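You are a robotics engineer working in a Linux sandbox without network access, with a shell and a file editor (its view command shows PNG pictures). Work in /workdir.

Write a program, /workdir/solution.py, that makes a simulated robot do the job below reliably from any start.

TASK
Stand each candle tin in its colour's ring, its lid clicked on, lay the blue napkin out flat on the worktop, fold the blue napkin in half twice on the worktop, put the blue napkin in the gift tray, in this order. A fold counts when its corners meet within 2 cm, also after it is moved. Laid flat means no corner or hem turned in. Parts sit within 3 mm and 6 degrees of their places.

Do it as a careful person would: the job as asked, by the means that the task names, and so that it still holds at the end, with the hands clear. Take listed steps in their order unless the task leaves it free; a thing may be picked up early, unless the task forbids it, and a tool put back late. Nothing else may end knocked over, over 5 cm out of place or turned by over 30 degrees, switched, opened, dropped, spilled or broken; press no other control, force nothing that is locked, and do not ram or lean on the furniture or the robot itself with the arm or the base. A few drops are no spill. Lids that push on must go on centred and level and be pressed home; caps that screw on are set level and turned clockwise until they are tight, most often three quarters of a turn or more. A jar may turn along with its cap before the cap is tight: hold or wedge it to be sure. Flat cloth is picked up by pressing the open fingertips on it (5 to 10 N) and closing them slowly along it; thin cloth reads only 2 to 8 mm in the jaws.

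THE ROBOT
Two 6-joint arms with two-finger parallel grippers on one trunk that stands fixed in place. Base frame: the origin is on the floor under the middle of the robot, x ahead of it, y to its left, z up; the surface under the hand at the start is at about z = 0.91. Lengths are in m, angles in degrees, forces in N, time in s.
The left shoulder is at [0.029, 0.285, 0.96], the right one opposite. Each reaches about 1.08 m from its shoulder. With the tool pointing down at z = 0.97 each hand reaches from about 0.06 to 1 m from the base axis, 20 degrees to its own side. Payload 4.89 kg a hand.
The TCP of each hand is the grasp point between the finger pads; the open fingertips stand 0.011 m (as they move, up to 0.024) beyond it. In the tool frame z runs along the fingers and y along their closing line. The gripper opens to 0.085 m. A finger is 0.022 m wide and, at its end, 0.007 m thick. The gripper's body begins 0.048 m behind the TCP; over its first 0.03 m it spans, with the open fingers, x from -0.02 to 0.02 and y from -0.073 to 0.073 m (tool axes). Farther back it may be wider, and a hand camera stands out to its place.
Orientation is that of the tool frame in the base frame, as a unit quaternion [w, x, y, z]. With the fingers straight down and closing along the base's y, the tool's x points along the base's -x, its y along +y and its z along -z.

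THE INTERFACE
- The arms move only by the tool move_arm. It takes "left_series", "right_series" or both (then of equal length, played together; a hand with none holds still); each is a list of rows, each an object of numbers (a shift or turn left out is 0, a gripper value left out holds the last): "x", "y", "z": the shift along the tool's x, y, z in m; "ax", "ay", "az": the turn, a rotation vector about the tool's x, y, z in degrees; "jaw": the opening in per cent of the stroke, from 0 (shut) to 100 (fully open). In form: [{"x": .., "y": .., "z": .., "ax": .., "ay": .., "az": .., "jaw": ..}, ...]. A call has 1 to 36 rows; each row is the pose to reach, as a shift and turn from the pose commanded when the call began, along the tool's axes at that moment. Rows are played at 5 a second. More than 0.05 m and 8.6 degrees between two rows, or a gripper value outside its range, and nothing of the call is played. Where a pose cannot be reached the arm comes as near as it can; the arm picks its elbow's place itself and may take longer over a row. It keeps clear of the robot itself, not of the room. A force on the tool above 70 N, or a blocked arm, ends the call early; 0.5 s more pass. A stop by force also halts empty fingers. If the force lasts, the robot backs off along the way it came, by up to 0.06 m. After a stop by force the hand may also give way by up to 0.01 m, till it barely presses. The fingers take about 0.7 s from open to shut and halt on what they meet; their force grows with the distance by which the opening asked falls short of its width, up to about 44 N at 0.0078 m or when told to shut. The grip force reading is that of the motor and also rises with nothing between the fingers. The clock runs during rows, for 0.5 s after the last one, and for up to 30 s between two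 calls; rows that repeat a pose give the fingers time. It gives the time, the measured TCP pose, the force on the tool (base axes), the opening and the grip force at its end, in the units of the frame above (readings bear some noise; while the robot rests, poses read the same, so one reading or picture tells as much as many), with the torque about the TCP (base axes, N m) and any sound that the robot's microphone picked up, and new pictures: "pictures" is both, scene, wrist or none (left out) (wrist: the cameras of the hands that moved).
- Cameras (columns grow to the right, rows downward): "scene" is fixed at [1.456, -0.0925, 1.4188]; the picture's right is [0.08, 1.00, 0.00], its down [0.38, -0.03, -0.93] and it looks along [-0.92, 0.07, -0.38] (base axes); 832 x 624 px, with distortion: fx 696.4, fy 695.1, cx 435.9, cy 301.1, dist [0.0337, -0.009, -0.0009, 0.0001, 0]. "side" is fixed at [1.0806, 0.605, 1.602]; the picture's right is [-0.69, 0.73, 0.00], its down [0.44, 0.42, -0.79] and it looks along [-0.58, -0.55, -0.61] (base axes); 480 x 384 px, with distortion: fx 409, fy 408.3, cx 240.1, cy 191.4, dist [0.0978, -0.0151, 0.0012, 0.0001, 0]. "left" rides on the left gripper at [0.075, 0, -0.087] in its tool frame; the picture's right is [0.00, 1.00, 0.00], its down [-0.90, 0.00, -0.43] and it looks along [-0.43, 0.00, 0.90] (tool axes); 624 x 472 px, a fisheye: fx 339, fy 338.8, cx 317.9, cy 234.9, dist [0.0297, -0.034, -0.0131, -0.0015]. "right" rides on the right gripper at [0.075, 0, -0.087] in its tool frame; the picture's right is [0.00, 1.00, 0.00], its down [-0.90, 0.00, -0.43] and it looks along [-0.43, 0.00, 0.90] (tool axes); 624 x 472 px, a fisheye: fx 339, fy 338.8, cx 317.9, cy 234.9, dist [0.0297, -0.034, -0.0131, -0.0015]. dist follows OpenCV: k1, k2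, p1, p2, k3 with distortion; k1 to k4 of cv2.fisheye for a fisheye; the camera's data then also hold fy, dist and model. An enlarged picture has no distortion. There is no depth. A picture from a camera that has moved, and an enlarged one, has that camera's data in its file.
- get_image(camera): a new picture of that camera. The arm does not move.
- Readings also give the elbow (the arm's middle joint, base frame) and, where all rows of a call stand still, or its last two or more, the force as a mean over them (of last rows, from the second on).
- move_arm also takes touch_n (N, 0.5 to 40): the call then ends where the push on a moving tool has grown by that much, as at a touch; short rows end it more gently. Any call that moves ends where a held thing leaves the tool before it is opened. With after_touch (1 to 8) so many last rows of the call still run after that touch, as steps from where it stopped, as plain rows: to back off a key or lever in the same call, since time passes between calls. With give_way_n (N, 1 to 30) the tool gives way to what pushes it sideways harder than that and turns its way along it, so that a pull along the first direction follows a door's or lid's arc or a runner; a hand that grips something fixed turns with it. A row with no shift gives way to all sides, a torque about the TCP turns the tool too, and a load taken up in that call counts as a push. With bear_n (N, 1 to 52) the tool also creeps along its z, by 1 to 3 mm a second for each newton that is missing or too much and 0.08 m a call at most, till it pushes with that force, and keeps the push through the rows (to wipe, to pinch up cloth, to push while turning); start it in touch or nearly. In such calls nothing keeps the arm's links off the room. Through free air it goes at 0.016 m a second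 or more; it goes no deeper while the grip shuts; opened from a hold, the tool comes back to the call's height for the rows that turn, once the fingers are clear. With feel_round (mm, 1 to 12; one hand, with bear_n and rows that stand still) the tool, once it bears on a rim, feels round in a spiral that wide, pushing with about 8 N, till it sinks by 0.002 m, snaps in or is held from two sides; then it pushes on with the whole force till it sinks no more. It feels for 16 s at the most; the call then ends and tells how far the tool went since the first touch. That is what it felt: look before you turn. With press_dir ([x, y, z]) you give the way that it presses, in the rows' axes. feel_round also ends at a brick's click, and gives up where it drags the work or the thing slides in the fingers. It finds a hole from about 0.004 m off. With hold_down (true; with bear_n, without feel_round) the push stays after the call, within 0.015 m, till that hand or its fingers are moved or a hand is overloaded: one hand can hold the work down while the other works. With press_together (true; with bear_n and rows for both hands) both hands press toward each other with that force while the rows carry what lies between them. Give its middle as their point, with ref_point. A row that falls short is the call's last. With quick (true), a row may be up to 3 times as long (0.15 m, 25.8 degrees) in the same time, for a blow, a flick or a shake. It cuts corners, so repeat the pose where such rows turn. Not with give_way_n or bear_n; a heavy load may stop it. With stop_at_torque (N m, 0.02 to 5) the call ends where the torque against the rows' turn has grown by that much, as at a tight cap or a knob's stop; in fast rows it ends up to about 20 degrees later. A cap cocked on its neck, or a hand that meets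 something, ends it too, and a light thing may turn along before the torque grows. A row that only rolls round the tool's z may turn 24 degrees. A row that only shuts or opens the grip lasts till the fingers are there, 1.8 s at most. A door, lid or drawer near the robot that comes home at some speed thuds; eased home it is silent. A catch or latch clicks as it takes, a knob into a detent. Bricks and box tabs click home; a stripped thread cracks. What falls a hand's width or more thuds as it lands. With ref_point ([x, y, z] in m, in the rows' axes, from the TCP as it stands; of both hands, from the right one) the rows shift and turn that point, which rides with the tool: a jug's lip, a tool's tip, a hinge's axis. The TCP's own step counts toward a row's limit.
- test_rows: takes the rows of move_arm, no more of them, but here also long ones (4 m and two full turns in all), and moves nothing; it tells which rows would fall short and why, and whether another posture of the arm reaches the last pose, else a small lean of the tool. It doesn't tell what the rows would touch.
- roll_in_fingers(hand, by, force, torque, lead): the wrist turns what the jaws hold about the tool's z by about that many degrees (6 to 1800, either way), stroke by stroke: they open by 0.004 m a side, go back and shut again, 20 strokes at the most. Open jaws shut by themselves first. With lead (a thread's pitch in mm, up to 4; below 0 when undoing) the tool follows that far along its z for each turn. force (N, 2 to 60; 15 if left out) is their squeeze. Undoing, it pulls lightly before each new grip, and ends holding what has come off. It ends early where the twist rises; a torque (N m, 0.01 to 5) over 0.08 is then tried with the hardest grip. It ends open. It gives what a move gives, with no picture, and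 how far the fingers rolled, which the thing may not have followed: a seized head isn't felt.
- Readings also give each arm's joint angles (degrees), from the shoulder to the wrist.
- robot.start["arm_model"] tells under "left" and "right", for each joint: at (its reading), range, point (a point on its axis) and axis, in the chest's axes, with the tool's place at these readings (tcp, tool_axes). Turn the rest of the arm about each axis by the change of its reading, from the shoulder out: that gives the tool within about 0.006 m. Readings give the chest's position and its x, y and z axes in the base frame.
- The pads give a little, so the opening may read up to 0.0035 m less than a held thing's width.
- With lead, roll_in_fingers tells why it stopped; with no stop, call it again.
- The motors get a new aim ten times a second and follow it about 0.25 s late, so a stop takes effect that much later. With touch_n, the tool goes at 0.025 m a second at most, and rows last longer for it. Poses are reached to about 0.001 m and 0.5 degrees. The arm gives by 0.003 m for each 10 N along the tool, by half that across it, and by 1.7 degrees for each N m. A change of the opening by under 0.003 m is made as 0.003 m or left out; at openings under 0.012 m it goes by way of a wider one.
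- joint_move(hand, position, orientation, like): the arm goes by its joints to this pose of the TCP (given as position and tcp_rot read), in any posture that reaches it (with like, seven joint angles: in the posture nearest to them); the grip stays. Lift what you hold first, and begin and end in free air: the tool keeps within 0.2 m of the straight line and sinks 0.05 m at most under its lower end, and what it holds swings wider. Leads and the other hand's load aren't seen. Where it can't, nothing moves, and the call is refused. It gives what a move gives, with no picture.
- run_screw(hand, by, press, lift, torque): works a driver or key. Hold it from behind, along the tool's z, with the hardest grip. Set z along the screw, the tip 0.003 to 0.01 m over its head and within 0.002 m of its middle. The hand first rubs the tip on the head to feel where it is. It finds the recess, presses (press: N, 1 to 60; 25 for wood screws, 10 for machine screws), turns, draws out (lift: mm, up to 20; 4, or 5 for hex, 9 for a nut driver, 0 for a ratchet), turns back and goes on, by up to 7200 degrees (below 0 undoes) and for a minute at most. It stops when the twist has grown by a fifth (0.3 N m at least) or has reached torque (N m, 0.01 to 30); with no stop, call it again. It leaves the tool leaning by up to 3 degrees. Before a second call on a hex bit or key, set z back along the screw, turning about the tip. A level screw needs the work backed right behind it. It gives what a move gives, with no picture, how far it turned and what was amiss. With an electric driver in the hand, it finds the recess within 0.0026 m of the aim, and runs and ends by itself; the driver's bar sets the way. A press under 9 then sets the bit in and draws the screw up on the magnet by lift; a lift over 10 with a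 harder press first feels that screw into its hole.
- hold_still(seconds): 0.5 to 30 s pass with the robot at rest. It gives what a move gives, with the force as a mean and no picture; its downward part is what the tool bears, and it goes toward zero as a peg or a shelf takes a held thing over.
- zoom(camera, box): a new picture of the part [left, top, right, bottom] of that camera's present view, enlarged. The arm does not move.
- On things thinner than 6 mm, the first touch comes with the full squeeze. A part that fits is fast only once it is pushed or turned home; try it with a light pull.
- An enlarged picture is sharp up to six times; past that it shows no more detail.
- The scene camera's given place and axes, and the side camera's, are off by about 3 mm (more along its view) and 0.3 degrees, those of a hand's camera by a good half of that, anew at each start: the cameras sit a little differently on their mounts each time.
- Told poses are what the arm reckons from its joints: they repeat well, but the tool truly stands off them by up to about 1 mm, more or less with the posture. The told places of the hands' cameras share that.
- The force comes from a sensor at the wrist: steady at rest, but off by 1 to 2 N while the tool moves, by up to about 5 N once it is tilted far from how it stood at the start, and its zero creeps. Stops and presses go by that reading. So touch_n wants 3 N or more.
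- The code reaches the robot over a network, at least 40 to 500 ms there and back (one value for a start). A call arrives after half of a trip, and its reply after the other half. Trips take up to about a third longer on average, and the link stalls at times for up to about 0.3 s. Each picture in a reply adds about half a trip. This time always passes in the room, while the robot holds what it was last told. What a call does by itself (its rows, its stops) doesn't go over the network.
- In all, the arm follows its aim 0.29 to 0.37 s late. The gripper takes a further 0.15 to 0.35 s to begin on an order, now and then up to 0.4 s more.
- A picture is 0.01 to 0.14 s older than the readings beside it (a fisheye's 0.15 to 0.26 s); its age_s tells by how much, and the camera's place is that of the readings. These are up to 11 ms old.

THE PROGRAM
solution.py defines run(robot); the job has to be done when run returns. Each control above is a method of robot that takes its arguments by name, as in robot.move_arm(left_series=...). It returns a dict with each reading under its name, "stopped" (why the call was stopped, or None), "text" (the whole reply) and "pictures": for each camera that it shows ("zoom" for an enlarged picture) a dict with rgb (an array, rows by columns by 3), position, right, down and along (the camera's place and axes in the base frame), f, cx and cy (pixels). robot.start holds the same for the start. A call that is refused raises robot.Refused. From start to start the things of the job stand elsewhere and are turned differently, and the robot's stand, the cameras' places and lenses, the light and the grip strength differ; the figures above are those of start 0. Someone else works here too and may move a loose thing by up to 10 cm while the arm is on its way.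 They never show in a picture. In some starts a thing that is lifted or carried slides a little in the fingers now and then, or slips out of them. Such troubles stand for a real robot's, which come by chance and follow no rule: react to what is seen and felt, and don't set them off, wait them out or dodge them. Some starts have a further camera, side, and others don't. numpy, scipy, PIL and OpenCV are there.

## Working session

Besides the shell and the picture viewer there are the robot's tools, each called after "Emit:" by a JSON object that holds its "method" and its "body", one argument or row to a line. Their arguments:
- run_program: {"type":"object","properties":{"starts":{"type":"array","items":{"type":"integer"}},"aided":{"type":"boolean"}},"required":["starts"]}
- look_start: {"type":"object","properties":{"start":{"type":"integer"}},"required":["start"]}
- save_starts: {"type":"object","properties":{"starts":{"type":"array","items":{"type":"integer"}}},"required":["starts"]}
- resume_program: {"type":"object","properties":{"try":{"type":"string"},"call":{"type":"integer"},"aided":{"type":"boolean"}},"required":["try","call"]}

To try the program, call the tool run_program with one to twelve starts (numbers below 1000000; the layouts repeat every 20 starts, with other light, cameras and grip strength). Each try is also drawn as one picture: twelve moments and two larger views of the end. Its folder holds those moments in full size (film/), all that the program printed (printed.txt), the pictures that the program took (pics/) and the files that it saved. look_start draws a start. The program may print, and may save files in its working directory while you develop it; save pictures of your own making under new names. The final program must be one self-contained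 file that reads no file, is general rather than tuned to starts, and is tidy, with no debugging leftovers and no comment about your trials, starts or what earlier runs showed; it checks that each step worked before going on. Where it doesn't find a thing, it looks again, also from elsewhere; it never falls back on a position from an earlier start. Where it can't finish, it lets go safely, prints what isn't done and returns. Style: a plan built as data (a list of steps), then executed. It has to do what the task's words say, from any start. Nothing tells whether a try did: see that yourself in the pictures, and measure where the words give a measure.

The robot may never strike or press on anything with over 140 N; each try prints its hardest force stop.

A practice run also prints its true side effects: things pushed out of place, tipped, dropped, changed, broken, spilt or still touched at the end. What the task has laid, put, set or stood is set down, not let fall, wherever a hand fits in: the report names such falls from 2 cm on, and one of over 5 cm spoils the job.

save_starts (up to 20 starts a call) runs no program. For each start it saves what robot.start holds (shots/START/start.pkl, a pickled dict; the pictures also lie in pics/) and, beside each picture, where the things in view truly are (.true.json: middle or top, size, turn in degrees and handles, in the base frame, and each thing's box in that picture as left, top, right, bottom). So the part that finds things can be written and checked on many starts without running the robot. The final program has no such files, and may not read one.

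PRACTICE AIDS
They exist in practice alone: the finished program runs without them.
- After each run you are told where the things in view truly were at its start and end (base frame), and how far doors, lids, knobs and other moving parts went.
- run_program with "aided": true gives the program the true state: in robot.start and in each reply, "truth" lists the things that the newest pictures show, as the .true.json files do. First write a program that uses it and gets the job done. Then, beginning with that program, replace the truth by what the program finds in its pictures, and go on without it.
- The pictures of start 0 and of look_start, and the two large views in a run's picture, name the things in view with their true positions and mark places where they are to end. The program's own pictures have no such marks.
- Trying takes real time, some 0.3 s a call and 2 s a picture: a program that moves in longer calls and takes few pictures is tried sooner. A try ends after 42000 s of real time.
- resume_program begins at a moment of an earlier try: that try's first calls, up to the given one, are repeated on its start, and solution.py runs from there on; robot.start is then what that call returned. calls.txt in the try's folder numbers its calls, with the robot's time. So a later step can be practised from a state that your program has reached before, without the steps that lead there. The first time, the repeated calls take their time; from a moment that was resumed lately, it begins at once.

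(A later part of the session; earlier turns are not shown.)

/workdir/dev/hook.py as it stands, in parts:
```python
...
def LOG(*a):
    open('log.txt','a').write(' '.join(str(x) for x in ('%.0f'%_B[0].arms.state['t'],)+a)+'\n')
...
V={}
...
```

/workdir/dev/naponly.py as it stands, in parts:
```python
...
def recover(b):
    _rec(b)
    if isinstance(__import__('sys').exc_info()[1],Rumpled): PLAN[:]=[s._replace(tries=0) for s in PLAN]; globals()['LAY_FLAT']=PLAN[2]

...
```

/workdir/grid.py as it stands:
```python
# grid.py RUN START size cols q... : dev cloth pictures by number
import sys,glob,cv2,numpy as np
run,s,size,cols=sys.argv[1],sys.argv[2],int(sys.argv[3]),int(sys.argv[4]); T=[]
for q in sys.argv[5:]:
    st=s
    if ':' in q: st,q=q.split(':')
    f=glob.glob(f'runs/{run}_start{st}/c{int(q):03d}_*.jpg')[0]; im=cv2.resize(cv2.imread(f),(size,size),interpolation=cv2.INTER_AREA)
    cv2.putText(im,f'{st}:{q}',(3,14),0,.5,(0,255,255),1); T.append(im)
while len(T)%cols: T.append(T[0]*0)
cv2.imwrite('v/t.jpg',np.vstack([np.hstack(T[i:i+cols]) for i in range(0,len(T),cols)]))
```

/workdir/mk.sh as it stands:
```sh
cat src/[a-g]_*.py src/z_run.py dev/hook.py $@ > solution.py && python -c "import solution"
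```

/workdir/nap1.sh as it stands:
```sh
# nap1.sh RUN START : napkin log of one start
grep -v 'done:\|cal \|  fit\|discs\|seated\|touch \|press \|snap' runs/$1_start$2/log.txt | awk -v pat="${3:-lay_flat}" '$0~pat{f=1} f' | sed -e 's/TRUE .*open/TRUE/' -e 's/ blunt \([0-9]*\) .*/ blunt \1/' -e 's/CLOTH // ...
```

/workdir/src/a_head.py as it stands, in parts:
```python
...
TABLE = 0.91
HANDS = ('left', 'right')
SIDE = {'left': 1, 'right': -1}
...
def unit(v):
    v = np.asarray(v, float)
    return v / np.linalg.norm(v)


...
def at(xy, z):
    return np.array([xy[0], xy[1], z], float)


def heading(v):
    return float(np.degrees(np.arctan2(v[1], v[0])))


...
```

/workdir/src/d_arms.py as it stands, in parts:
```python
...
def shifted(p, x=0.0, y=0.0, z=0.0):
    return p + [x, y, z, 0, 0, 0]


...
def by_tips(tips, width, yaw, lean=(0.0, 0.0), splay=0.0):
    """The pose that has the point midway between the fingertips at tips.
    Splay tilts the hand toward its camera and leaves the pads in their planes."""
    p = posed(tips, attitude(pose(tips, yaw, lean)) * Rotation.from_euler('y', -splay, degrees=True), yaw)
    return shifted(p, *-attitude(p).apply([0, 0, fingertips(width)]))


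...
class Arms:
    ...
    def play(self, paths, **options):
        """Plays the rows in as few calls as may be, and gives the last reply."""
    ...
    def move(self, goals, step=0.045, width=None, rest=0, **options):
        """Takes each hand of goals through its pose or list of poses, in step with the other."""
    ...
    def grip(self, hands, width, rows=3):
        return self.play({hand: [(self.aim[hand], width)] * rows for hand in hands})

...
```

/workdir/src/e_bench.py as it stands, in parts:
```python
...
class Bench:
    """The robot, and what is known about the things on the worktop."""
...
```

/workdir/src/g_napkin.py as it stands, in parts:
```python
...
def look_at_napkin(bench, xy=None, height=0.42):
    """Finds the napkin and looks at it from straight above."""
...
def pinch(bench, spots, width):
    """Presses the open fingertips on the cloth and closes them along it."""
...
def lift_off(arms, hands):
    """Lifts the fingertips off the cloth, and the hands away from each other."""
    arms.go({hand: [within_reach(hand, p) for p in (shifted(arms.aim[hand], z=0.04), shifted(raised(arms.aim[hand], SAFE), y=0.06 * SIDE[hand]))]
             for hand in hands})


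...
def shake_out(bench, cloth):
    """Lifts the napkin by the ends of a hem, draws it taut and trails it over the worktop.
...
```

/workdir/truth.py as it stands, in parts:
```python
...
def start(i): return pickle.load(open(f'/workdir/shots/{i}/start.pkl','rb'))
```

```bash
cd /workdir; cat > dev/e9.py <<'E'

def attempt(name,f,*a):
    try: return f(*a)
    except Trouble as t: LOG('trouble',name,t); recover(_B[0])
def make_ears(b,ks,ms,flip):
    def lay_flat():
        c=b.cloth or look_at_napkin(b); b.cloth=None; arms=b.arms; spots={}; outs={}
        for hand,k in zip(HANDS,ks):
            out=outs[hand]=unit(c.corners[k]-c.centre)
            spots[hand]=(c.corners[k]-.016*out,(heading(out)+90)%180-90-90*SIDE[hand])
        try: pinch(b,spots,.034)
        except Trouble: pass
        arms.move({h:shifted(arms.aim[h],*(-m*outs[h]/2),.008) for h,m in zip(HANDS,ms)},step=.01)
        arms.move({h:shifted(arms.aim[h],*(-m*outs[h]/2),-.004) for h,m in zip(HANDS,ms)},step=.01)
        arms.grip(HANDS,.016); arms.move({h:shifted(arms.aim[h],z=.03) for h in HANDS})
        arms.move({h:by_tips(at(c.corners[k]-(.03+m/2)*outs[h],TABLE+.035),0,spots[h][1]) for h,k,m in zip(HANDS,ks,ms)},width=0.,rest=2)
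        if V['press']:
            arms.move({h:shifted(arms.aim[h],*(-.005*outs[h]),-.028) for h in HANDS},step=.01,touch_n=8)
            arms.play({h:[(arms.aim[h],None)]*3 for h in HANDS},bear_n=10)
        lift_off(arms,HANDS)
        if flip: b.hem_faces=(1,0); shake_out(b,look_at_napkin(b))
    LOG('EARS',ks,ms,flip,V['press']); attempt('ears',lay_flat); b.wiped=[]; b.cloth=None
def run(robot):
    b=Bench(robot); attempt('b',get_bearings,b); attempt('c',calibrate_right,b)
    rng=np.random.default_rng(int(abs(robot.start['pictures']['left']['f'])*1000))
    attempt('flat',lay_flat,b)
    for ks,flip in (((3,2),False),((0,1),bool(rng.integers(3)))):
        V['press']=bool(rng.integers(2))
        make_ears(b,ks,rng.permutation([.004,.022]),flip); attempt('flat',lay_flat,b)
    LOG('cal ',' edge',b.edge,'real',round(_time.time()-_T0))
E
./mk.sh dev/e9.py
```

```text
(no output)
```

Emit:
{"method": "run_program", "body": {
  "starts": [220,222,223,225,227,229],
  "aided": true
}}

```text
start 220: the program ran to its end; ended at 302 s after 150 calls; force stops 0; side effects: none; picture: runs/023_start220/film.png
truly, at the start (base frame, m): candle tin middle [0.529, -0.453, 0.927], turned -87.0 degrees; candle tin middle [0.504, -0.334, 0.927], turned 94.0 degrees; candle tin middle [0.674, -0.12, 0.927], turned -10.0 degrees; candle tin middle [0.695, -0.254, 0.927], turned 95.0 degrees; tin lid middle [0.529, -0.182, 0.916], turned -97.0 degrees; tin lid middle [0.582, -0.378, 0.916], turned -171.0 degrees; tin lid middle [0.614, -0.256, 0.916], turned -177.0 degrees; tin lid middle [0.674, -0.405, 0.916], turned 171.0 degrees; blue napkin middle [0.613, 0.075, 0.928], its own corners [[0.638, 0.116, 0.911], [0.683, 0.031, 0.911], [0.551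, -0.025, 0.911], [0.522, 0.183, 0.911]], 30% lying open; worktop top [0.85, 0.12, 0.91], turned -90.0 degrees; gift tray top [0.605, 0.364, 0.914], turned -90.0 degrees; gift tray middle [0.605, 0.44, 0.922], turned -90.0 degrees; whelk shell middle [0.761, 0.372, 0.923], turned 64.0 degrees; scallop shell middle [0.776, 0.316, 0.919], turned -134.0 degrees; cockle shell middle [0.76, 0.422, 0.921], turned -74.0 degrees; whelk shell middle [0.835, 0.325, 0.926], turned 69.0 degrees
truly, at the end (base frame, m): candle tin middle [0.529, -0.453, 0.927], turned -87.0 degrees; candle tin middle [0.504, -0.334, 0.927], turned 94.0 degrees; candle tin middle [0.664, -0.146, 0.935], turned -114.0 degrees; candle tin middle [0.695, -0.254, 0.927], turned 95.0 degrees; tin lid middle [0.529, -0.182, 0.916], turned -97.0 degrees; tin lid middle [0.582, -0.378, 0.916], turned -171.0 degrees; tin lid middle [0.614, -0.256, 0.916], turned -177.0 degrees; tin lid middle [0.674, -0.405, 0.916], turned 171.0 degrees; blue napkin middle [0.746, 0.161, 0.915], its own corners [[0.605, 0.259, 0.914], [0.609, 0.019, 0.924], [0.882, 0.046, 0.927], [0.844, 0.298, 0.937]], 78% lying open; worktop top [0.85, 0.12, 0.91], turned -90.0 degrees; gift tray top [0.605, 0.364, 0.914], turned -90.0 degrees; scallop shell middle [0.777, 0.32, 0.919], turned -134.0 degrees; whelk shell middle [0.836, 0.33, 0.926], turned 70.0 degrees; whelk shell middle [0.762, 0.376, 0.923], turned 65.0 degrees; cockle shell middle [0.891, 0.314, 0.921], turned -98.0 degrees; cockle shell middle [0.822, 0.382, 0.922], turned -136.0 degrees
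truly, parts that move: kitchen scale tare button slides from 0 (shut) to 2 (open) mm: -0 at the start, -0 to -0 on the way, -0 at the end; top linen drawer unit drawer slides from 0 (shut) to 475 (open) mm: -0 at the start, -0 to -0 on the way, -0 at the end

start 222: the program ran to its end; ended at 240 s after 122 calls; force stops 0; side effects: none; picture: runs/023_start222/film.png
truly, at the start (base frame, m): candle tin middle [0.471, -0.304, 0.927], turned -1.0 degrees; candle tin middle [0.487, -0.404, 0.927], turned -79.0 degrees; candle tin middle [0.596, -0.226, 0.927], turned 100.0 degrees; candle tin middle [0.63, -0.377, 0.927], turned 138.0 degrees; tin lid middle [0.523, -0.505, 0.916], turned -105.0 degrees; tin lid middle [0.462, -0.605, 0.916], turned -31.0 degrees; tin lid middle [0.629, -0.483, 0.916], turned 169.0 degrees; tin lid middle [0.615, -0.58, 0.916], turned -132.0 degrees; blue napkin middle [0.568, -0.054, 0.927], its own corners [[0.59, -0.032, 0.911], [0.615, -0.126, 0.911], [0.52, -0.135, 0.911], [0.504, 0.062, 0.911]], 30% lying open; worktop top [0.8, 0.02, 0.91], turned -90.0 degrees; gift tray top [0.555, 0.264, 0.914], turned -90.0 degrees
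truly, at the end (base frame, m): candle tin middle [0.471, -0.304, 0.927], turned -1.0 degrees; candle tin middle [0.487, -0.404, 0.927], turned -79.0 degrees; candle tin middle [0.596, -0.226, 0.927], turned 100.0 degrees; candle tin middle [0.63, -0.377, 0.927], turned 138.0 degrees; tin lid middle [0.523, -0.505, 0.916], turned -105.0 degrees; tin lid middle [0.462, -0.605, 0.916], turned -31.0 degrees; tin lid middle [0.629, -0.483, 0.916], turned 169.0 degrees; tin lid middle [0.615, -0.58, 0.916], turned -132.0 degrees; blue napkin middle [0.577, 0.071, 0.914], its own corners [[0.735, 0.167, 0.911], [0.717, -0.065, 0.918], [0.432, -0.052, 0.911], [0.472, 0.183, 0.911]], 78% lying open; worktop top [0.8, 0.02, 0.91], turned -90.0 degrees; gift tray top [0.546, 0.279, 0.914], turned -94.0 degrees; tea towel middle [0.79, -0.425, 0.913], its own corners [[0.676, -0.592, 0.911], [0.681, -0.59, 0.913], [0.68, -0.584, 0.914], [0.68, -0.579, 0.916]], 27% lying open; scallop shell middle [0.726, 0.216, 0.919], turned -134.0 degrees; whelk shell middle [0.711, 0.272, 0.923], turned 64.0 degrees; top linen drawer unit drawer middle [0.642, -0.355, 0.776], slid to -0.0 (shut 0.0, open 0.475); whelk shell middle [0.785, 0.225, 0.926], turned 69.0 degrees
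truly, parts that move: kitchen scale tare button slides from 0 (shut) to 2 (open) mm: -0 at the start, -0 to -0 on the way, -0 at the end; top linen drawer unit drawer slides from 0 (shut) to 475 (open) mm: -0 at the start, -0 to -0 on the way, -0 at the end

start 223: the program ran to its end; ended at 289 s after 137 calls; force stops 0; side effects: none; picture: runs/023_start223/film.png
truly, at the start (base frame, m): candle tin middle [0.619, -0.154, 0.927], turned -116.0 degrees; candle tin middle [0.581, -0.239, 0.927], turned 129.0 degrees; candle tin middle [0.707, -0.15, 0.927], turned 179.0 degrees; candle tin middle [0.711, -0.231, 0.927], turned 145.0 degrees; tin lid middle [0.567, -0.336, 0.916], turned -94.0 degrees; tin lid middle [0.599, -0.452, 0.916], turned 166.0 degrees; tin lid middle [0.72, -0.352, 0.916], turned -64.0 degrees; tin lid middle [0.726, -0.453, 0.916], turned 92.0 degrees; blue napkin middle [0.674, 0.081, 0.924], its own corners [[0.713, 0.114, 0.911], [0.737, 0.02, 0.911], [0.607, 0.001, 0.911], [0.626, 0.218, 0.911]], 31% lying open; worktop top [0.9, 0.17, 0.91], turned -90.0 degrees; gift tray top [0.655, 0.414, 0.914], turned -90.0 degrees; top linen drawer unit drawer middle [0.742, -0.205, 0.776], slid to -0.0 (shut 0.0, open 0.475); tea towel middle [0.89, -0.275, 0.913], its own corners [[0.776, -0.442, 0.911], [0.781, -0.44, 0.913], [0.78, -0.433, 0.914], [0.78, -0.429, 0.916]], 27% lying open
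truly, at the end (base frame, m): candle tin middle [0.619, -0.154, 0.927], turned -116.0 degrees; candle tin middle [0.581, -0.239, 0.927], turned 129.0 degrees; candle tin middle [0.707, -0.15, 0.927], turned 179.0 degrees; candle tin middle [0.711, -0.231, 0.927], turned 145.0 degrees; tin lid middle [0.567, -0.336, 0.916], turned -94.0 degrees; tin lid middle [0.599, -0.452, 0.916], turned 166.0 degrees; tin lid middle [0.72, -0.352, 0.916], turned -64.0 degrees; tin lid middle [0.726, -0.453, 0.916], turned 92.0 degrees; blue napkin middle [0.691, 0.085, 0.911], its own corners [[0.843, 0.224, 0.914], [0.823, -0.062, 0.911], [0.537, -0.057, 0.911], [0.553, 0.223, 0.911]], 92% lying open; worktop top [0.9, 0.17, 0.91], turned -90.0 degrees; gift tray top [0.655, 0.414, 0.914], turned -90.0 degrees
truly, parts that move: top linen drawer unit drawer slides from 0 (shut) to 475 (open) mm: -0 at the start, -0 to -0 on the way, -0 at the end; kitchen scale tare button slides from 0 (shut) to 2 (open) mm: -0 at the start, -0 to -0 on the way, -0 at the end

start 225: the program ran to its end; ended at 231 s after 99 calls; force stops 0; side effects: none; picture: runs/023_start225/film.png
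truly, at the start (base frame, m): candle tin middle [0.603, -0.361, 0.927], turned 167.0 degrees; candle tin middle [0.597, -0.454, 0.927], turned 135.0 degrees; candle tin middle [0.757, -0.227, 0.927], turned -35.0 degrees; candle tin middle [0.709, -0.372, 0.927], turned 35.0 degrees; tin lid middle [0.682, -0.494, 0.916], turned 12.0 degrees; tin lid middle [0.631, -0.594, 0.916], turned 29.0 degrees; tin lid middle [0.765, -0.456, 0.916], turned -172.0 degrees; tin lid middle [0.764, -0.583, 0.916], turned -133.0 degrees; blue napkin middle [0.721, -0.024, 0.924], its own corners [[0.763, 0.006, 0.911], [0.794, -0.084, 0.911], [0.615, -0.101, 0.911], [0.669, 0.106, 0.911]], 33% lying open; worktop top [0.95, 0.02, 0.91], turned -90.0 degrees; gift tray top [0.705, 0.264, 0.914], turned -90.0 degrees; gift tray middle [0.705, 0.34, 0.922], turned -90.0 degrees; whelk shell middle [0.86, 0.272, 0.923], turned 64.0 degrees; scallop shell middle [0.876, 0.216, 0.919], turned -134.0 degrees; top linen drawer unit drawer middle [0.792, -0.355, 0.776], slid to -0.0 (shut 0.0, open 0.475); cockle shell middle [0.86, 0.322, 0.921], turned -74.0 degrees
truly, at the end (base frame, m): candle tin middle [0.603, -0.361, 0.927], turned 167.0 degrees; candle tin middle [0.597, -0.454, 0.927], turned 135.0 degrees; candle tin middle [0.757, -0.227, 0.927], turned -35.0 degrees; candle tin middle [0.709, -0.372, 0.927], turned 35.0 degrees; tin lid middle [0.682, -0.494, 0.916], turned 12.0 degrees; tin lid middle [0.631, -0.594, 0.916], turned 29.0 degrees; tin lid middle [0.765, -0.456, 0.916], turned -172.0 degrees; tin lid middle [0.764, -0.583, 0.916], turned -133.0 degrees; blue napkin middle [0.791, -0.083, 0.914], its own corners [[0.926, 0.057, 0.911], [0.904, -0.217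, 0.911], [0.643, -0.198, 0.911], [0.687, 0.014, 0.911]], 81% lying open; worktop top [0.95, 0.02, 0.91], turned -90.0 degrees; gift tray top [0.705, 0.264, 0.914], turned -90.0 degrees
truly, parts that move: top linen drawer unit drawer slides from 0 (shut) to 475 (open) mm: -0 at the start, -0 to -0 on the way, -0 at the end; kitchen scale tare button slides from 0 (shut) to 2 (open) mm: -0 at the start, -0 to -0 on the way, -0 at the end

start 227: the program ran to its end; ended at 393 s after 162 calls; force stops 0; side effects: none; picture: runs/023_start227/film.png
truly, at the start (base frame, m): candle tin middle [0.502, -0.166, 0.927], turned 44.0 degrees; candle tin middle [0.541, -0.283, 0.927], turned 179.0 degrees; candle tin middle [0.683, -0.153, 0.927], turned -151.0 degrees; candle tin middle [0.665, -0.25, 0.927], turned -171.0 degrees; tin lid middle [0.535, -0.359, 0.916], turned -86.0 degrees; tin lid middle [0.51, -0.497, 0.916], turned -85.0 degrees; tin lid middle [0.68, -0.368, 0.916], turned -55.0 degrees; tin lid middle [0.588, -0.487, 0.916], turned -79.0 degrees; blue napkin middle [0.624, 0.022, 0.924], its own corners [[0.65, 0.06, 0.911], [0.703, -0.018, 0.911], [0.595, -0.08, 0.911], [0.525, 0.096, 0.911]], 33% lying open; worktop top [0.85, 0.12, 0.91], turned -90.0 degrees; gift tray top [0.605, 0.364, 0.914], turned -90.0 degrees
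truly, at the end (base frame, m): candle tin middle [0.502, -0.166, 0.927], turned 44.0 degrees; candle tin middle [0.541, -0.283, 0.927], turned 179.0 degrees; candle tin middle [0.683, -0.153, 0.927], turned -151.0 degrees; candle tin middle [0.665, -0.25, 0.927], turned -171.0 degrees; tin lid middle [0.535, -0.359, 0.916], turned -86.0 degrees; tin lid middle [0.51, -0.497, 0.916], turned -85.0 degrees; tin lid middle [0.68, -0.368, 0.916], turned -55.0 degrees; tin lid middle [0.588, -0.487, 0.916], turned -79.0 degrees; blue napkin middle [0.625, 0.076, 0.912], its own corners [[0.769, 0.205, 0.911], [0.76, -0.072, 0.911], [0.507, -0.075, 0.911], [0.48, 0.202, 0.911]], 90% lying open; worktop top [0.85, 0.12, 0.91], turned -90.0 degrees; gift tray top [0.628, 0.353, 0.914], turned -89.0 degrees; tea towel middle [0.84, -0.325, 0.913], its own corners [[0.726, -0.492, 0.911], [0.731, -0.49, 0.913], [0.73, -0.484, 0.914], [0.73, -0.479, 0.916]], 27% lying open; top linen drawer unit drawer middle [0.692, -0.255, 0.776], slid to -0.0 (shut 0.0, open 0.475); scallop shell middle [0.784, 0.313, 0.919], turned -133.0 degrees
truly, parts that move: kitchen scale tare button slides from 0 (shut) to 2 (open) mm: -0 at the start, -0 to -0 on the way, -0 at the end; top linen drawer unit drawer slides from 0 (shut) to 475 (open) mm: -0 at the start, -0 to -0 on the way, -0 at the end

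start 229: the program ran to its end; ended at 289 s after 133 calls; force stops 0; side effects: none; picture: runs/023_start229/film.png
truly, at the start (base frame, m): candle tin middle [0.682, -0.409, 0.927], turned 85.0 degrees; candle tin middle [0.539, -0.246, 0.927], turned 98.0 degrees; candle tin middle [0.638, -0.218, 0.927], turned -27.0 degrees; candle tin middle [0.647, -0.332, 0.927], turned 77.0 degrees; tin lid middle [0.511, -0.439, 0.916], turned -95.0 degrees; tin lid middle [0.531, -0.543, 0.916], turned -24.0 degrees; tin lid middle [0.522, -0.337, 0.916], turned 34.0 degrees; tin lid middle [0.67, -0.499, 0.916], turned -166.0 degrees; blue napkin middle [0.621, -0.003, 0.927], its own corners [[0.664, 0.033, 0.911], [0.684, -0.045, 0.911], [0.535, -0.08, 0.911], [0.592, 0.128, 0.911]], 32% lying open; worktop top [0.85, 0.07, 0.91], turned -90.0 degrees; gift tray top [0.605, 0.314, 0.914], turned -90.0 degrees; gift tray middle [0.605, 0.39, 0.922], turned -90.0 degrees; tea towel middle [0.84, -0.375, 0.913], its own corners [[0.726, -0.542, 0.911], [0.731, -0.54, 0.913], [0.73, -0.533, 0.914], [0.73, -0.529, 0.916]], 27% lying open; top linen drawer unit drawer middle [0.692, -0.305, 0.776], slid to -0.0 (shut 0.0, open 0.475)
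truly, at the end (base frame, m): candle tin middle [0.682, -0.409, 0.927], turned 85.0 degrees; candle tin middle [0.539, -0.246, 0.927], turned 98.0 degrees; candle tin middle [0.67, -0.226, 0.935], turned 58.0 degrees; candle tin middle [0.647, -0.332, 0.927], turned 77.0 degrees; tin lid middle [0.511, -0.439, 0.916], turned -95.0 degrees; tin lid middle [0.531, -0.543, 0.916], turned -24.0 degrees; tin lid middle [0.522, -0.337, 0.916], turned 34.0 degrees; tin lid middle [0.67, -0.499, 0.916], turned -166.0 degrees; blue napkin middle [0.627, 0.031, 0.911], its own corners [[0.772, 0.162, 0.912], [0.771, -0.116, 0.911], [0.493, -0.115, 0.911], [0.483, 0.177, 0.911]], 93% lying open; worktop top [0.85, 0.07, 0.91], turned -90.0 degrees; gift tray top [0.605, 0.314, 0.914], turned -90.0 degrees; tea towel middle [0.84, -0.375, 0.913], its own corners [[0.726, -0.542, 0.911], [0.731, -0.54, 0.913], [0.73, -0.533, 0.914], [0.73, -0.529, 0.916]], 27% lying open; scallop shell middle [0.776, 0.266, 0.919], turned -134.0 degrees; top linen drawer unit drawer middle [0.692, -0.305, 0.776], slid to -0.0 (shut 0.0, open 0.475); whelk shell middle [0.835, 0.275, 0.926], turned 69.0 degrees
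truly, parts that move: top linen drawer unit drawer slides from 0 (shut) to 475 (open) mm: -0 at the start, -0 to -0 on the way, -0 at the end; kitchen scale tare button slides from 0 (shut) to 2 (open) mm: -0 at the start, -0 to -0 on the way, -0 at the end
```

```bash
cd /workdir; for s in 220 222 223 225 227 229; do echo "== $s"; ./nap1.sh 023 $s EARS | grep -v "held\|hem\|slid" | sed -e 's/bulge \([0-9]*\) area \([0-9.]*\) /b\1 a\2 /;s/sides //;s/^[0-9]* //;s/lay_flat //' | cut -c1-112; done
```

```text
== 220
EARS (3, 2) [0.004 0.022] False False
q12 [288 287 282 289] b13 a0.965 turn -1 blunt 18 TRUE 0.97 top 0.921 d [275 281 285 293 392 409]
wiped 2 False [-3.   3.4  4.6] [-0.4 -0.1 13.3]
q13 [288 281 276 283] b14 a0.900 turn -1 blunt 20 TRUE 0.91 top 0.921 d [267 272 280 292 383 402]
wiped 2 True [ 1.4 -1.3  5.9] [ 0.   0.4 13.3]
wiped 2 True [-9.3 10.   2.7] [ 5.5 -6.5 14.4]
q14 [242 259 263 284] b41 a0.779 turn -3 blunt 18 TRUE 0.8 top 0.937 d [237 248 265 279 348 378]
q15 [241 263 267 284] b42 a0.780 turn -3 blunt 21 TRUE 0.8 top 0.937 d [237 248 265 279 348 378]
trouble flat it does not lie flat yet
EARS (0, 1) [0.022 0.004] False False
q16 [246 222 266 284] b44 a0.763 turn -3 blunt 11 TRUE 0.8 top 0.937 d [237 248 265 279 348 378]
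q17 [244 261 265 285] b43 a0.781 turn -3 blunt 21 TRUE 0.8 top 0.937 d [237 248 265 279 348 378]
  SHORT right [ 6.2900e-01 -1.2100e-01  9.5300e-01  1.3010e+02  0.0000e+00
 0.0000e+00] [ 0.     0.002  0.008  0.205  0.391 -1.065] [ 0.4 -0.2  2.7]
q18 [233 244 274 288] b26 a0.807 turn -3 blunt 21 TRUE 0.84 top 0.937 d [236 245 263 272 350 368]
q19 [237 273 266 288] b16 a0.832 turn -3 blunt 22 TRUE 0.84 top 0.937 d [236 245 263 272 350 368]
half 0.1299
q20 [286 251 282 272] b18 a0.829 turn -1 blunt 23 TRUE 0.87 top 0.928 d [257 263 272 278 369 387]
q21 [286 285 285 290] b16 a0.970 turn 2 blunt 23 TRUE 0.97 top 0.928 d [267 268 286 288 384 400]
wiped 3 False [-7.  -8.   2.6] [ 4.6  5.8 14.4]
q22 [283 271 284 280] b14 a0.900 turn 2 blunt 21 TRUE 0.91 top 0.927 d [262 262 271 285 373 390]
q23 [284 270 283 284] b15 a0.901 turn 0 blunt 23 TRUE 0.91 top 0.927 d [262 262 271 285 373 390]
wiped 3 True [0.5 1.4 6.7] [-1.9 -1.2 14.5]
wiped 3 True [-9.5 -8.5  4.9] [ 6.8  6.6 13.7]
q24 [241 279 261 277] b14 a0.785 turn 6 blunt 19 TRUE 0.78 top 0.944 d [240 243 255 274 350 365]
q25 [241 279 258 281] b15 a0.781 turn 6 blunt 19 TRUE 0.78 top 0.944 d [240 243 255 274 350 365]
trouble flat it does not lie flat yet
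== 222
EARS (3, 2) [0.004 0.022] False False
q12 [280 284 280 283] b8 a0.956 turn -1 blunt 10 TRUE 0.96 top 0.92 d [279 279 281 287 389 407]
wiped 3 False [-1.3 -2.3  3.8] [ 1.4 -1.  12.6]
q13 [283 284 266 270] b12 a0.885 turn -1 blunt 5 TRUE 0.9 top 0.92 d [269 272 282 290 368 417]
EARS (0, 1) [0.022 0.004] False False
q14 [277 287 268 277] b11 a0.892 turn 0 blunt 15 TRUE 0.91 top 0.923 d [270 270 273 278 357 412]
wiped 0 False [ 4.6 -5.3  3.6] [-1.3  2.  14.7]
q15 [283 287 279 284] b16 a0.890 turn 0 blunt 25 TRUE 0.9 top 0.922 d [268 272 278 281 382 395]
q16 [278 284 277 282] b13 a0.892 turn 4 blunt 20 TRUE 0.9 top 0.922 d [268 272 278 281 382 395]
q17 [277 287 278 288] b13 a0.909 turn -1 blunt 17 TRUE 0.92 top 0.92 d [268 279 282 282 393 393]
wiped 0 True [-0.1  0.4  4.6] [-1.7 -1.5 14.6]
wiped 0 True [ 10.8 -11.8   3. ] [-6.7  8.4 13. ]
q18 [241 248 227 281] b19 a0.668 turn -5 blunt 15 TRUE 0.7 top 0.94 d [229 240 240 250 337 338]
q19 [244 248 227 286] b22 a0.671 turn -5 blunt 17 TRUE 0.7 top 0.94 d [229 240 240 250 337 338]
q20 [243 288 229 292] b24 a0.769 turn -3 blunt 11 TRUE 0.78 top 0.94 d [233 238 263 285 349 374]
trouble flat it does not lie flat yet
== 223
EARS (3, 2) [0.004 0.022] False False
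q12 [286 284 281 285] b13 a0.953 turn -0 blunt 18 TRUE 0.97 top 0.926 d [271 282 287 292 389 411]
wiped 2 False [-3.1  2.7  3.6] [ 0.8 -0.4 14.4]
q13 [288 287 269 285] b20 a0.913 turn -1 blunt 9 TRUE 0.94 top 0.922 d [270 286 289 293 399 405]
wiped 2 True [ 1.3 -1.6  6.4] [-2.2  0.9 13.9]
wiped 2 True [-5.4  4.9  4.9] [ 1.9 -3.3 12.5]
q14 [285 287 278 282] b14 a0.903 turn -4 blunt 14 TRUE 0.93 top 0.919 d [278 284 284 289 385 416]
wiped 2 False [-1.3  2.7  4.3] [ 0.3 -2.9 14.4]
q15 [288 283 257 283] b20 a0.871 turn -3 blunt 7 TRUE 0.9 top 0.929 d [260 286 287 291 397 397]
trouble flat it does not lie flat yet
EARS (0, 1) [0.022 0.004] False False
q16 [288 284 257 283] b20 a0.871 turn -3 blunt 6 TRUE 0.9 top 0.929 d [260 286 287 291 397 397]
q17 [286 278 272 288] b13 a0.893 turn -2 blunt 19 TRUE 0.92 top 0.923 d [271 274 276 278 386 391]
wiped 0 False [ 2.  -2.6  3.4] [-1.8 -0.7 13.5]
q18 [282 282 282 264] b20 a0.856 turn -4 blunt 9 TRUE 0.87 top 0.926 d [262 278 281 286 371 411]
wiped 1 False [2.5 2.2 3. ] [-2.9  0.  13.6]
q19 [282 285 284 287] b14 a0.883 turn -2 blunt 15 TRUE 0.91 top 0.918 d [278 279 287 288 391 410]
wiped 1 True [-1.4 -1.   5.7] [-0.8 -1.2 14.7]
wiped 1 True [1.6 1.9 3.7] [-1.8 -1.3 14.8]
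q20 [273 280 282 287] b12 a0.887 turn -1 blunt 5 TRUE 0.92 top 0.918 d [280 286 287 290 393 415]
== 225
EARS (3, 2) [0.004 0.022] False False
q12 [288 280 278 286] b12 a0.952 turn 1 blunt 16 TRUE 0.96 top 0.921 d [274 280 282 291 388 408]
wiped 2 False [-10.4   9.1   4.9] [ 6.2 -6.4 12.8]
q13 [267 283 266 282] b17 a0.861 turn -5 blunt 22 TRUE 0.88 top 0.926 d [265 269 270 276 370 393]
q14 [267 278 263 279] b16 a0.852 turn -5 blunt 19 TRUE 0.88 top 0.926 d [265 269 270 276 370 393]
trouble flat it does not lie flat yet
EARS (0, 1) [0.022 0.004] False False
q15 [267 282 265 284] b16 a0.861 turn -2 blunt 19 TRUE 0.88 top 0.926 d [265 269 270 276 370 393]
q16 [267 278 264 280] b15 a0.853 turn -5 blunt 19 TRUE 0.88 top 0.926 d [265 269 270 276 370 393]
q17 [287 273 272 275] b18 a0.879 turn -1 blunt 23 TRUE 0.91 top 0.932 d [258 258 262 271 368 374]
q18 [286 272 272 283] b16 a0.879 turn -1 blunt 26 TRUE 0.91 top 0.932 d [258 258 262 271 368 374]
wiped 0 False [ 1.7 -2.8  4.1] [-2.8 -1.8 14. ]
q19 [240 285 277 278] b42 a0.781 turn -4 blunt 22 TRUE 0.81 top 0.938 d [217 243 262 275 317 381]
trouble flat it does not lie flat yet
== 227
EARS (3, 2) [0.004 0.022] False False
q17 [260 283 264 275] b17 a0.870 turn -3 blunt 5 TRUE 0.87 top 0.934 d [250 263 270 289 366 391]
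q18 [259 283 264 276] b16 a0.863 turn -3 blunt 5 TRUE 0.87 top 0.934 d [250 263 270 289 366 391]
q19 [259 284 276 270] b17 a0.876 turn -4 blunt 22 TRUE 0.87 top 0.934 d [250 251 261 263 336 387]
q20 [260 282 274 272] b16 a0.872 turn -4 blunt 21 TRUE 0.87 top 0.934 d [250 251 261 263 336 387]
  SHORT left [   0.54     0.25     0.953 -120.691    0.       0.   ] [ 0.001 -0.001  0.004  0.025  0.113 -0.199]
trouble flat the fingers did not take the cloth
EARS (0, 1) [0.022 0.004] False False
q21 [256 282 273 268] b21 a0.884 turn -5 blunt 20 TRUE 0.9 top 0.933 d [248 254 262 262 337 387]
q22 [256 279 275 268] b21 a0.880 turn -6 blunt 20 TRUE 0.9 top 0.933 d [248 254 262 262 337 387]
  SHORT left [   0.542    0.248    0.953 -141.658   -0.       0.   ] [ 0.    -0.     0.004  0.087  0.071  0.146]
q23 [246 281 277 269] b16 a0.871 turn -8 blunt 21 TRUE 0.88 top 0.933 d [246 247 250 266 333 379]
half 0.1104
q24 [282 236 284 238] b11 a0.770 turn 0 blunt 17 TRUE 0.82 top 0.918 d [231 234 269 274 344 371]
q25 [282 291 282 283] b11 a0.965 turn 0 blunt 16 TRUE 0.97 top 0.924 d [276 277 280 290 389 405]
wiped 2 False [-2.1  3.3  3.6] [ 0.4 -0.9 13.7]
q26 [284 255 274 285] b20 a0.874 turn 0 blunt 9 TRUE 0.9 top 0.927 d [253 277 278 289 383 392]
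trouble flat it does not lie flat yet
== 229
EARS (3, 2) [0.004 0.022] False False
q12 [288 279 282 287] b12 a0.960 turn 0 blunt 16 TRUE 0.97 top 0.924 d [274 279 287 291 390 409]
wiped 2 False [-9.2  8.6  2.7] [ 6.7 -6.1 14.6]
q13 [285 282 274 276] b12 a0.897 turn -3 blunt 20 TRUE 0.91 top 0.922 d [271 271 273 287 378 401]
q14 [285 283 275 277] b14 a0.898 turn -3 blunt 20 TRUE 0.91 top 0.922 d [271 271 273 287 378 401]
wiped 2 True [ 1.1 -1.4  5.3] [-1.5  1.7 14.7]
wiped 2 True [-10.5  10.5   4. ] [ 8.5 -7.3 13.3]
q15 [248 271 242 284] b19 a0.819 turn -7 blunt 8 TRUE 0.83 top 0.932 d [238 245 249 278 352 362]
q16 [248 270 238 281] b18 a0.814 turn -6 blunt 8 TRUE 0.83 top 0.932 d [238 245 249 278 352 362]
trouble flat it does not lie flat yet
EARS (0, 1) [0.022 0.004] False False
q17 [248 213 255 284] b47 a0.782 turn -7 blunt 6 TRUE 0.83 top 0.932 d [238 245 249 278 352 362]
q18 [248 270 238 281] b18 a0.814 turn -6 blunt 7 TRUE 0.83 top 0.932 d [238 245 249 278 352 362]
  SHORT right [  0.637  -0.177   0.953 126.59    0.      0.   ] [ 0.    -0.     0.014  0.024 -1.076  0.156] [-4.
q19 [286 223 265 284] b43 a0.833 turn -6 blunt 28 TRUE 0.87 top 0.929 d [242 255 260 265 341 381]
q20 [290 281 252 282] b27 a0.861 turn -3 blunt 25 TRUE 0.87 top 0.929 d [242 255 260 265 341 381]
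half 0.1283
q21 [284 248 275 232] b8 a0.786 turn 1 blunt 11 TRUE 0.82 top 0.92 d [225 247 277 281 353 377]
q22 [285 289 279 287] b9 a0.959 turn -1 blunt 12 TRUE 0.98 top 0.919 d [280 288 288 289 404 405]
wiped 2 False [-2.1  1.9  3.1] [ 0.1 -1.5 13.4]
q23 [288 276 271 288] b12 a0.912 turn 0 blunt 6 TRUE 0.93 top 0.92 d [278 278 289 292 393 411]
```

```bash
cd /workdir; python3 grid.py 023 220 300 5 12 13 14 21 22 222:12 222:13 222:14 222:15 222:18 223:12 223:13 223:15 225:12 225:13 229:12 229:13 229:15 229:22 229:23;  ./nap1.sh 023 227 | head -22 | grep -v "held" | cut -c1-125
```

```text
46 q9 lay_flat sides [140 186 135 222] bulge 36 area 0.299 turn -15 blunt 30 TRUE 0.33 top 0.957 d [ 94 125 130 150 189 211]
46 hem {'left': (([0.5265, 0.0942]), -107.0153), 'right': (([ 0.5862, -0.0614]), 157.0234)}
69 half 0.1144
80 q10 lay_flat sides [244 261 276 280] bulge 30 area 0.850 turn 0 blunt 9 TRUE 0.88 top 0.93 d [242 246 269 285 339 393]
91 slid [[-1.4, -0.7, 5.9], [-1.5, 0.5, 6.8]]
96 q11 lay_flat sides [284 286 278 282] bulge 9 area 0.952 turn 2 blunt 9 TRUE 0.98 top 0.92 d [261 272 287 294 374 413]
113 wiped 0 False [ 2.9 -1.7  4.4] [-1.7  0.1 13.2]
119 q12 lay_flat sides [282 281 276 285] bulge 11 area 0.900 turn 4 blunt 15 TRUE 0.91 top 0.92 d [259 267 285 288 387 390]
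129 slid [[-1.0, -0.9, 6.4], [-2.2, 0.9, 7.3]]
134 q13 lay_flat sides [284 283 277 286] bulge 9 area 0.917 turn 1 blunt 14 TRUE 0.93 top 0.922 d [262 272 287 291 389 397]
150 wiped 0 True [-1.1  1.1  6.8] [ 2.  -0.4 13.3]
158 wiped 0 True [ 10.4 -11.3   2.9] [-7.   8.5 13.7]
165 q14 lay_flat sides [274 269 255 267] bulge 11 area 0.799 turn 0 blunt 13 TRUE 0.83 top 0.938 d [256 256 259 277 365 375]
167 q15 lay_flat sides [277 267 255 260] bulge 17 area 0.800 turn 1 blunt 15 TRUE 0.83 top 0.938 d [256 256 259 277 365 375]
177 slid [[-1.3, -0.9, 6.1], [-1.5, 0.5, 6.9]]
182 q16 lay_flat sides [259 281 263 275] bulge 16 area 0.862 turn -3 blunt 5 TRUE 0.87 top 0.934 d [250 263 270 289 366 391]
182 trouble flat it does not lie flat yet
186 EARS (3, 2) [0.004 0.022] False False
```

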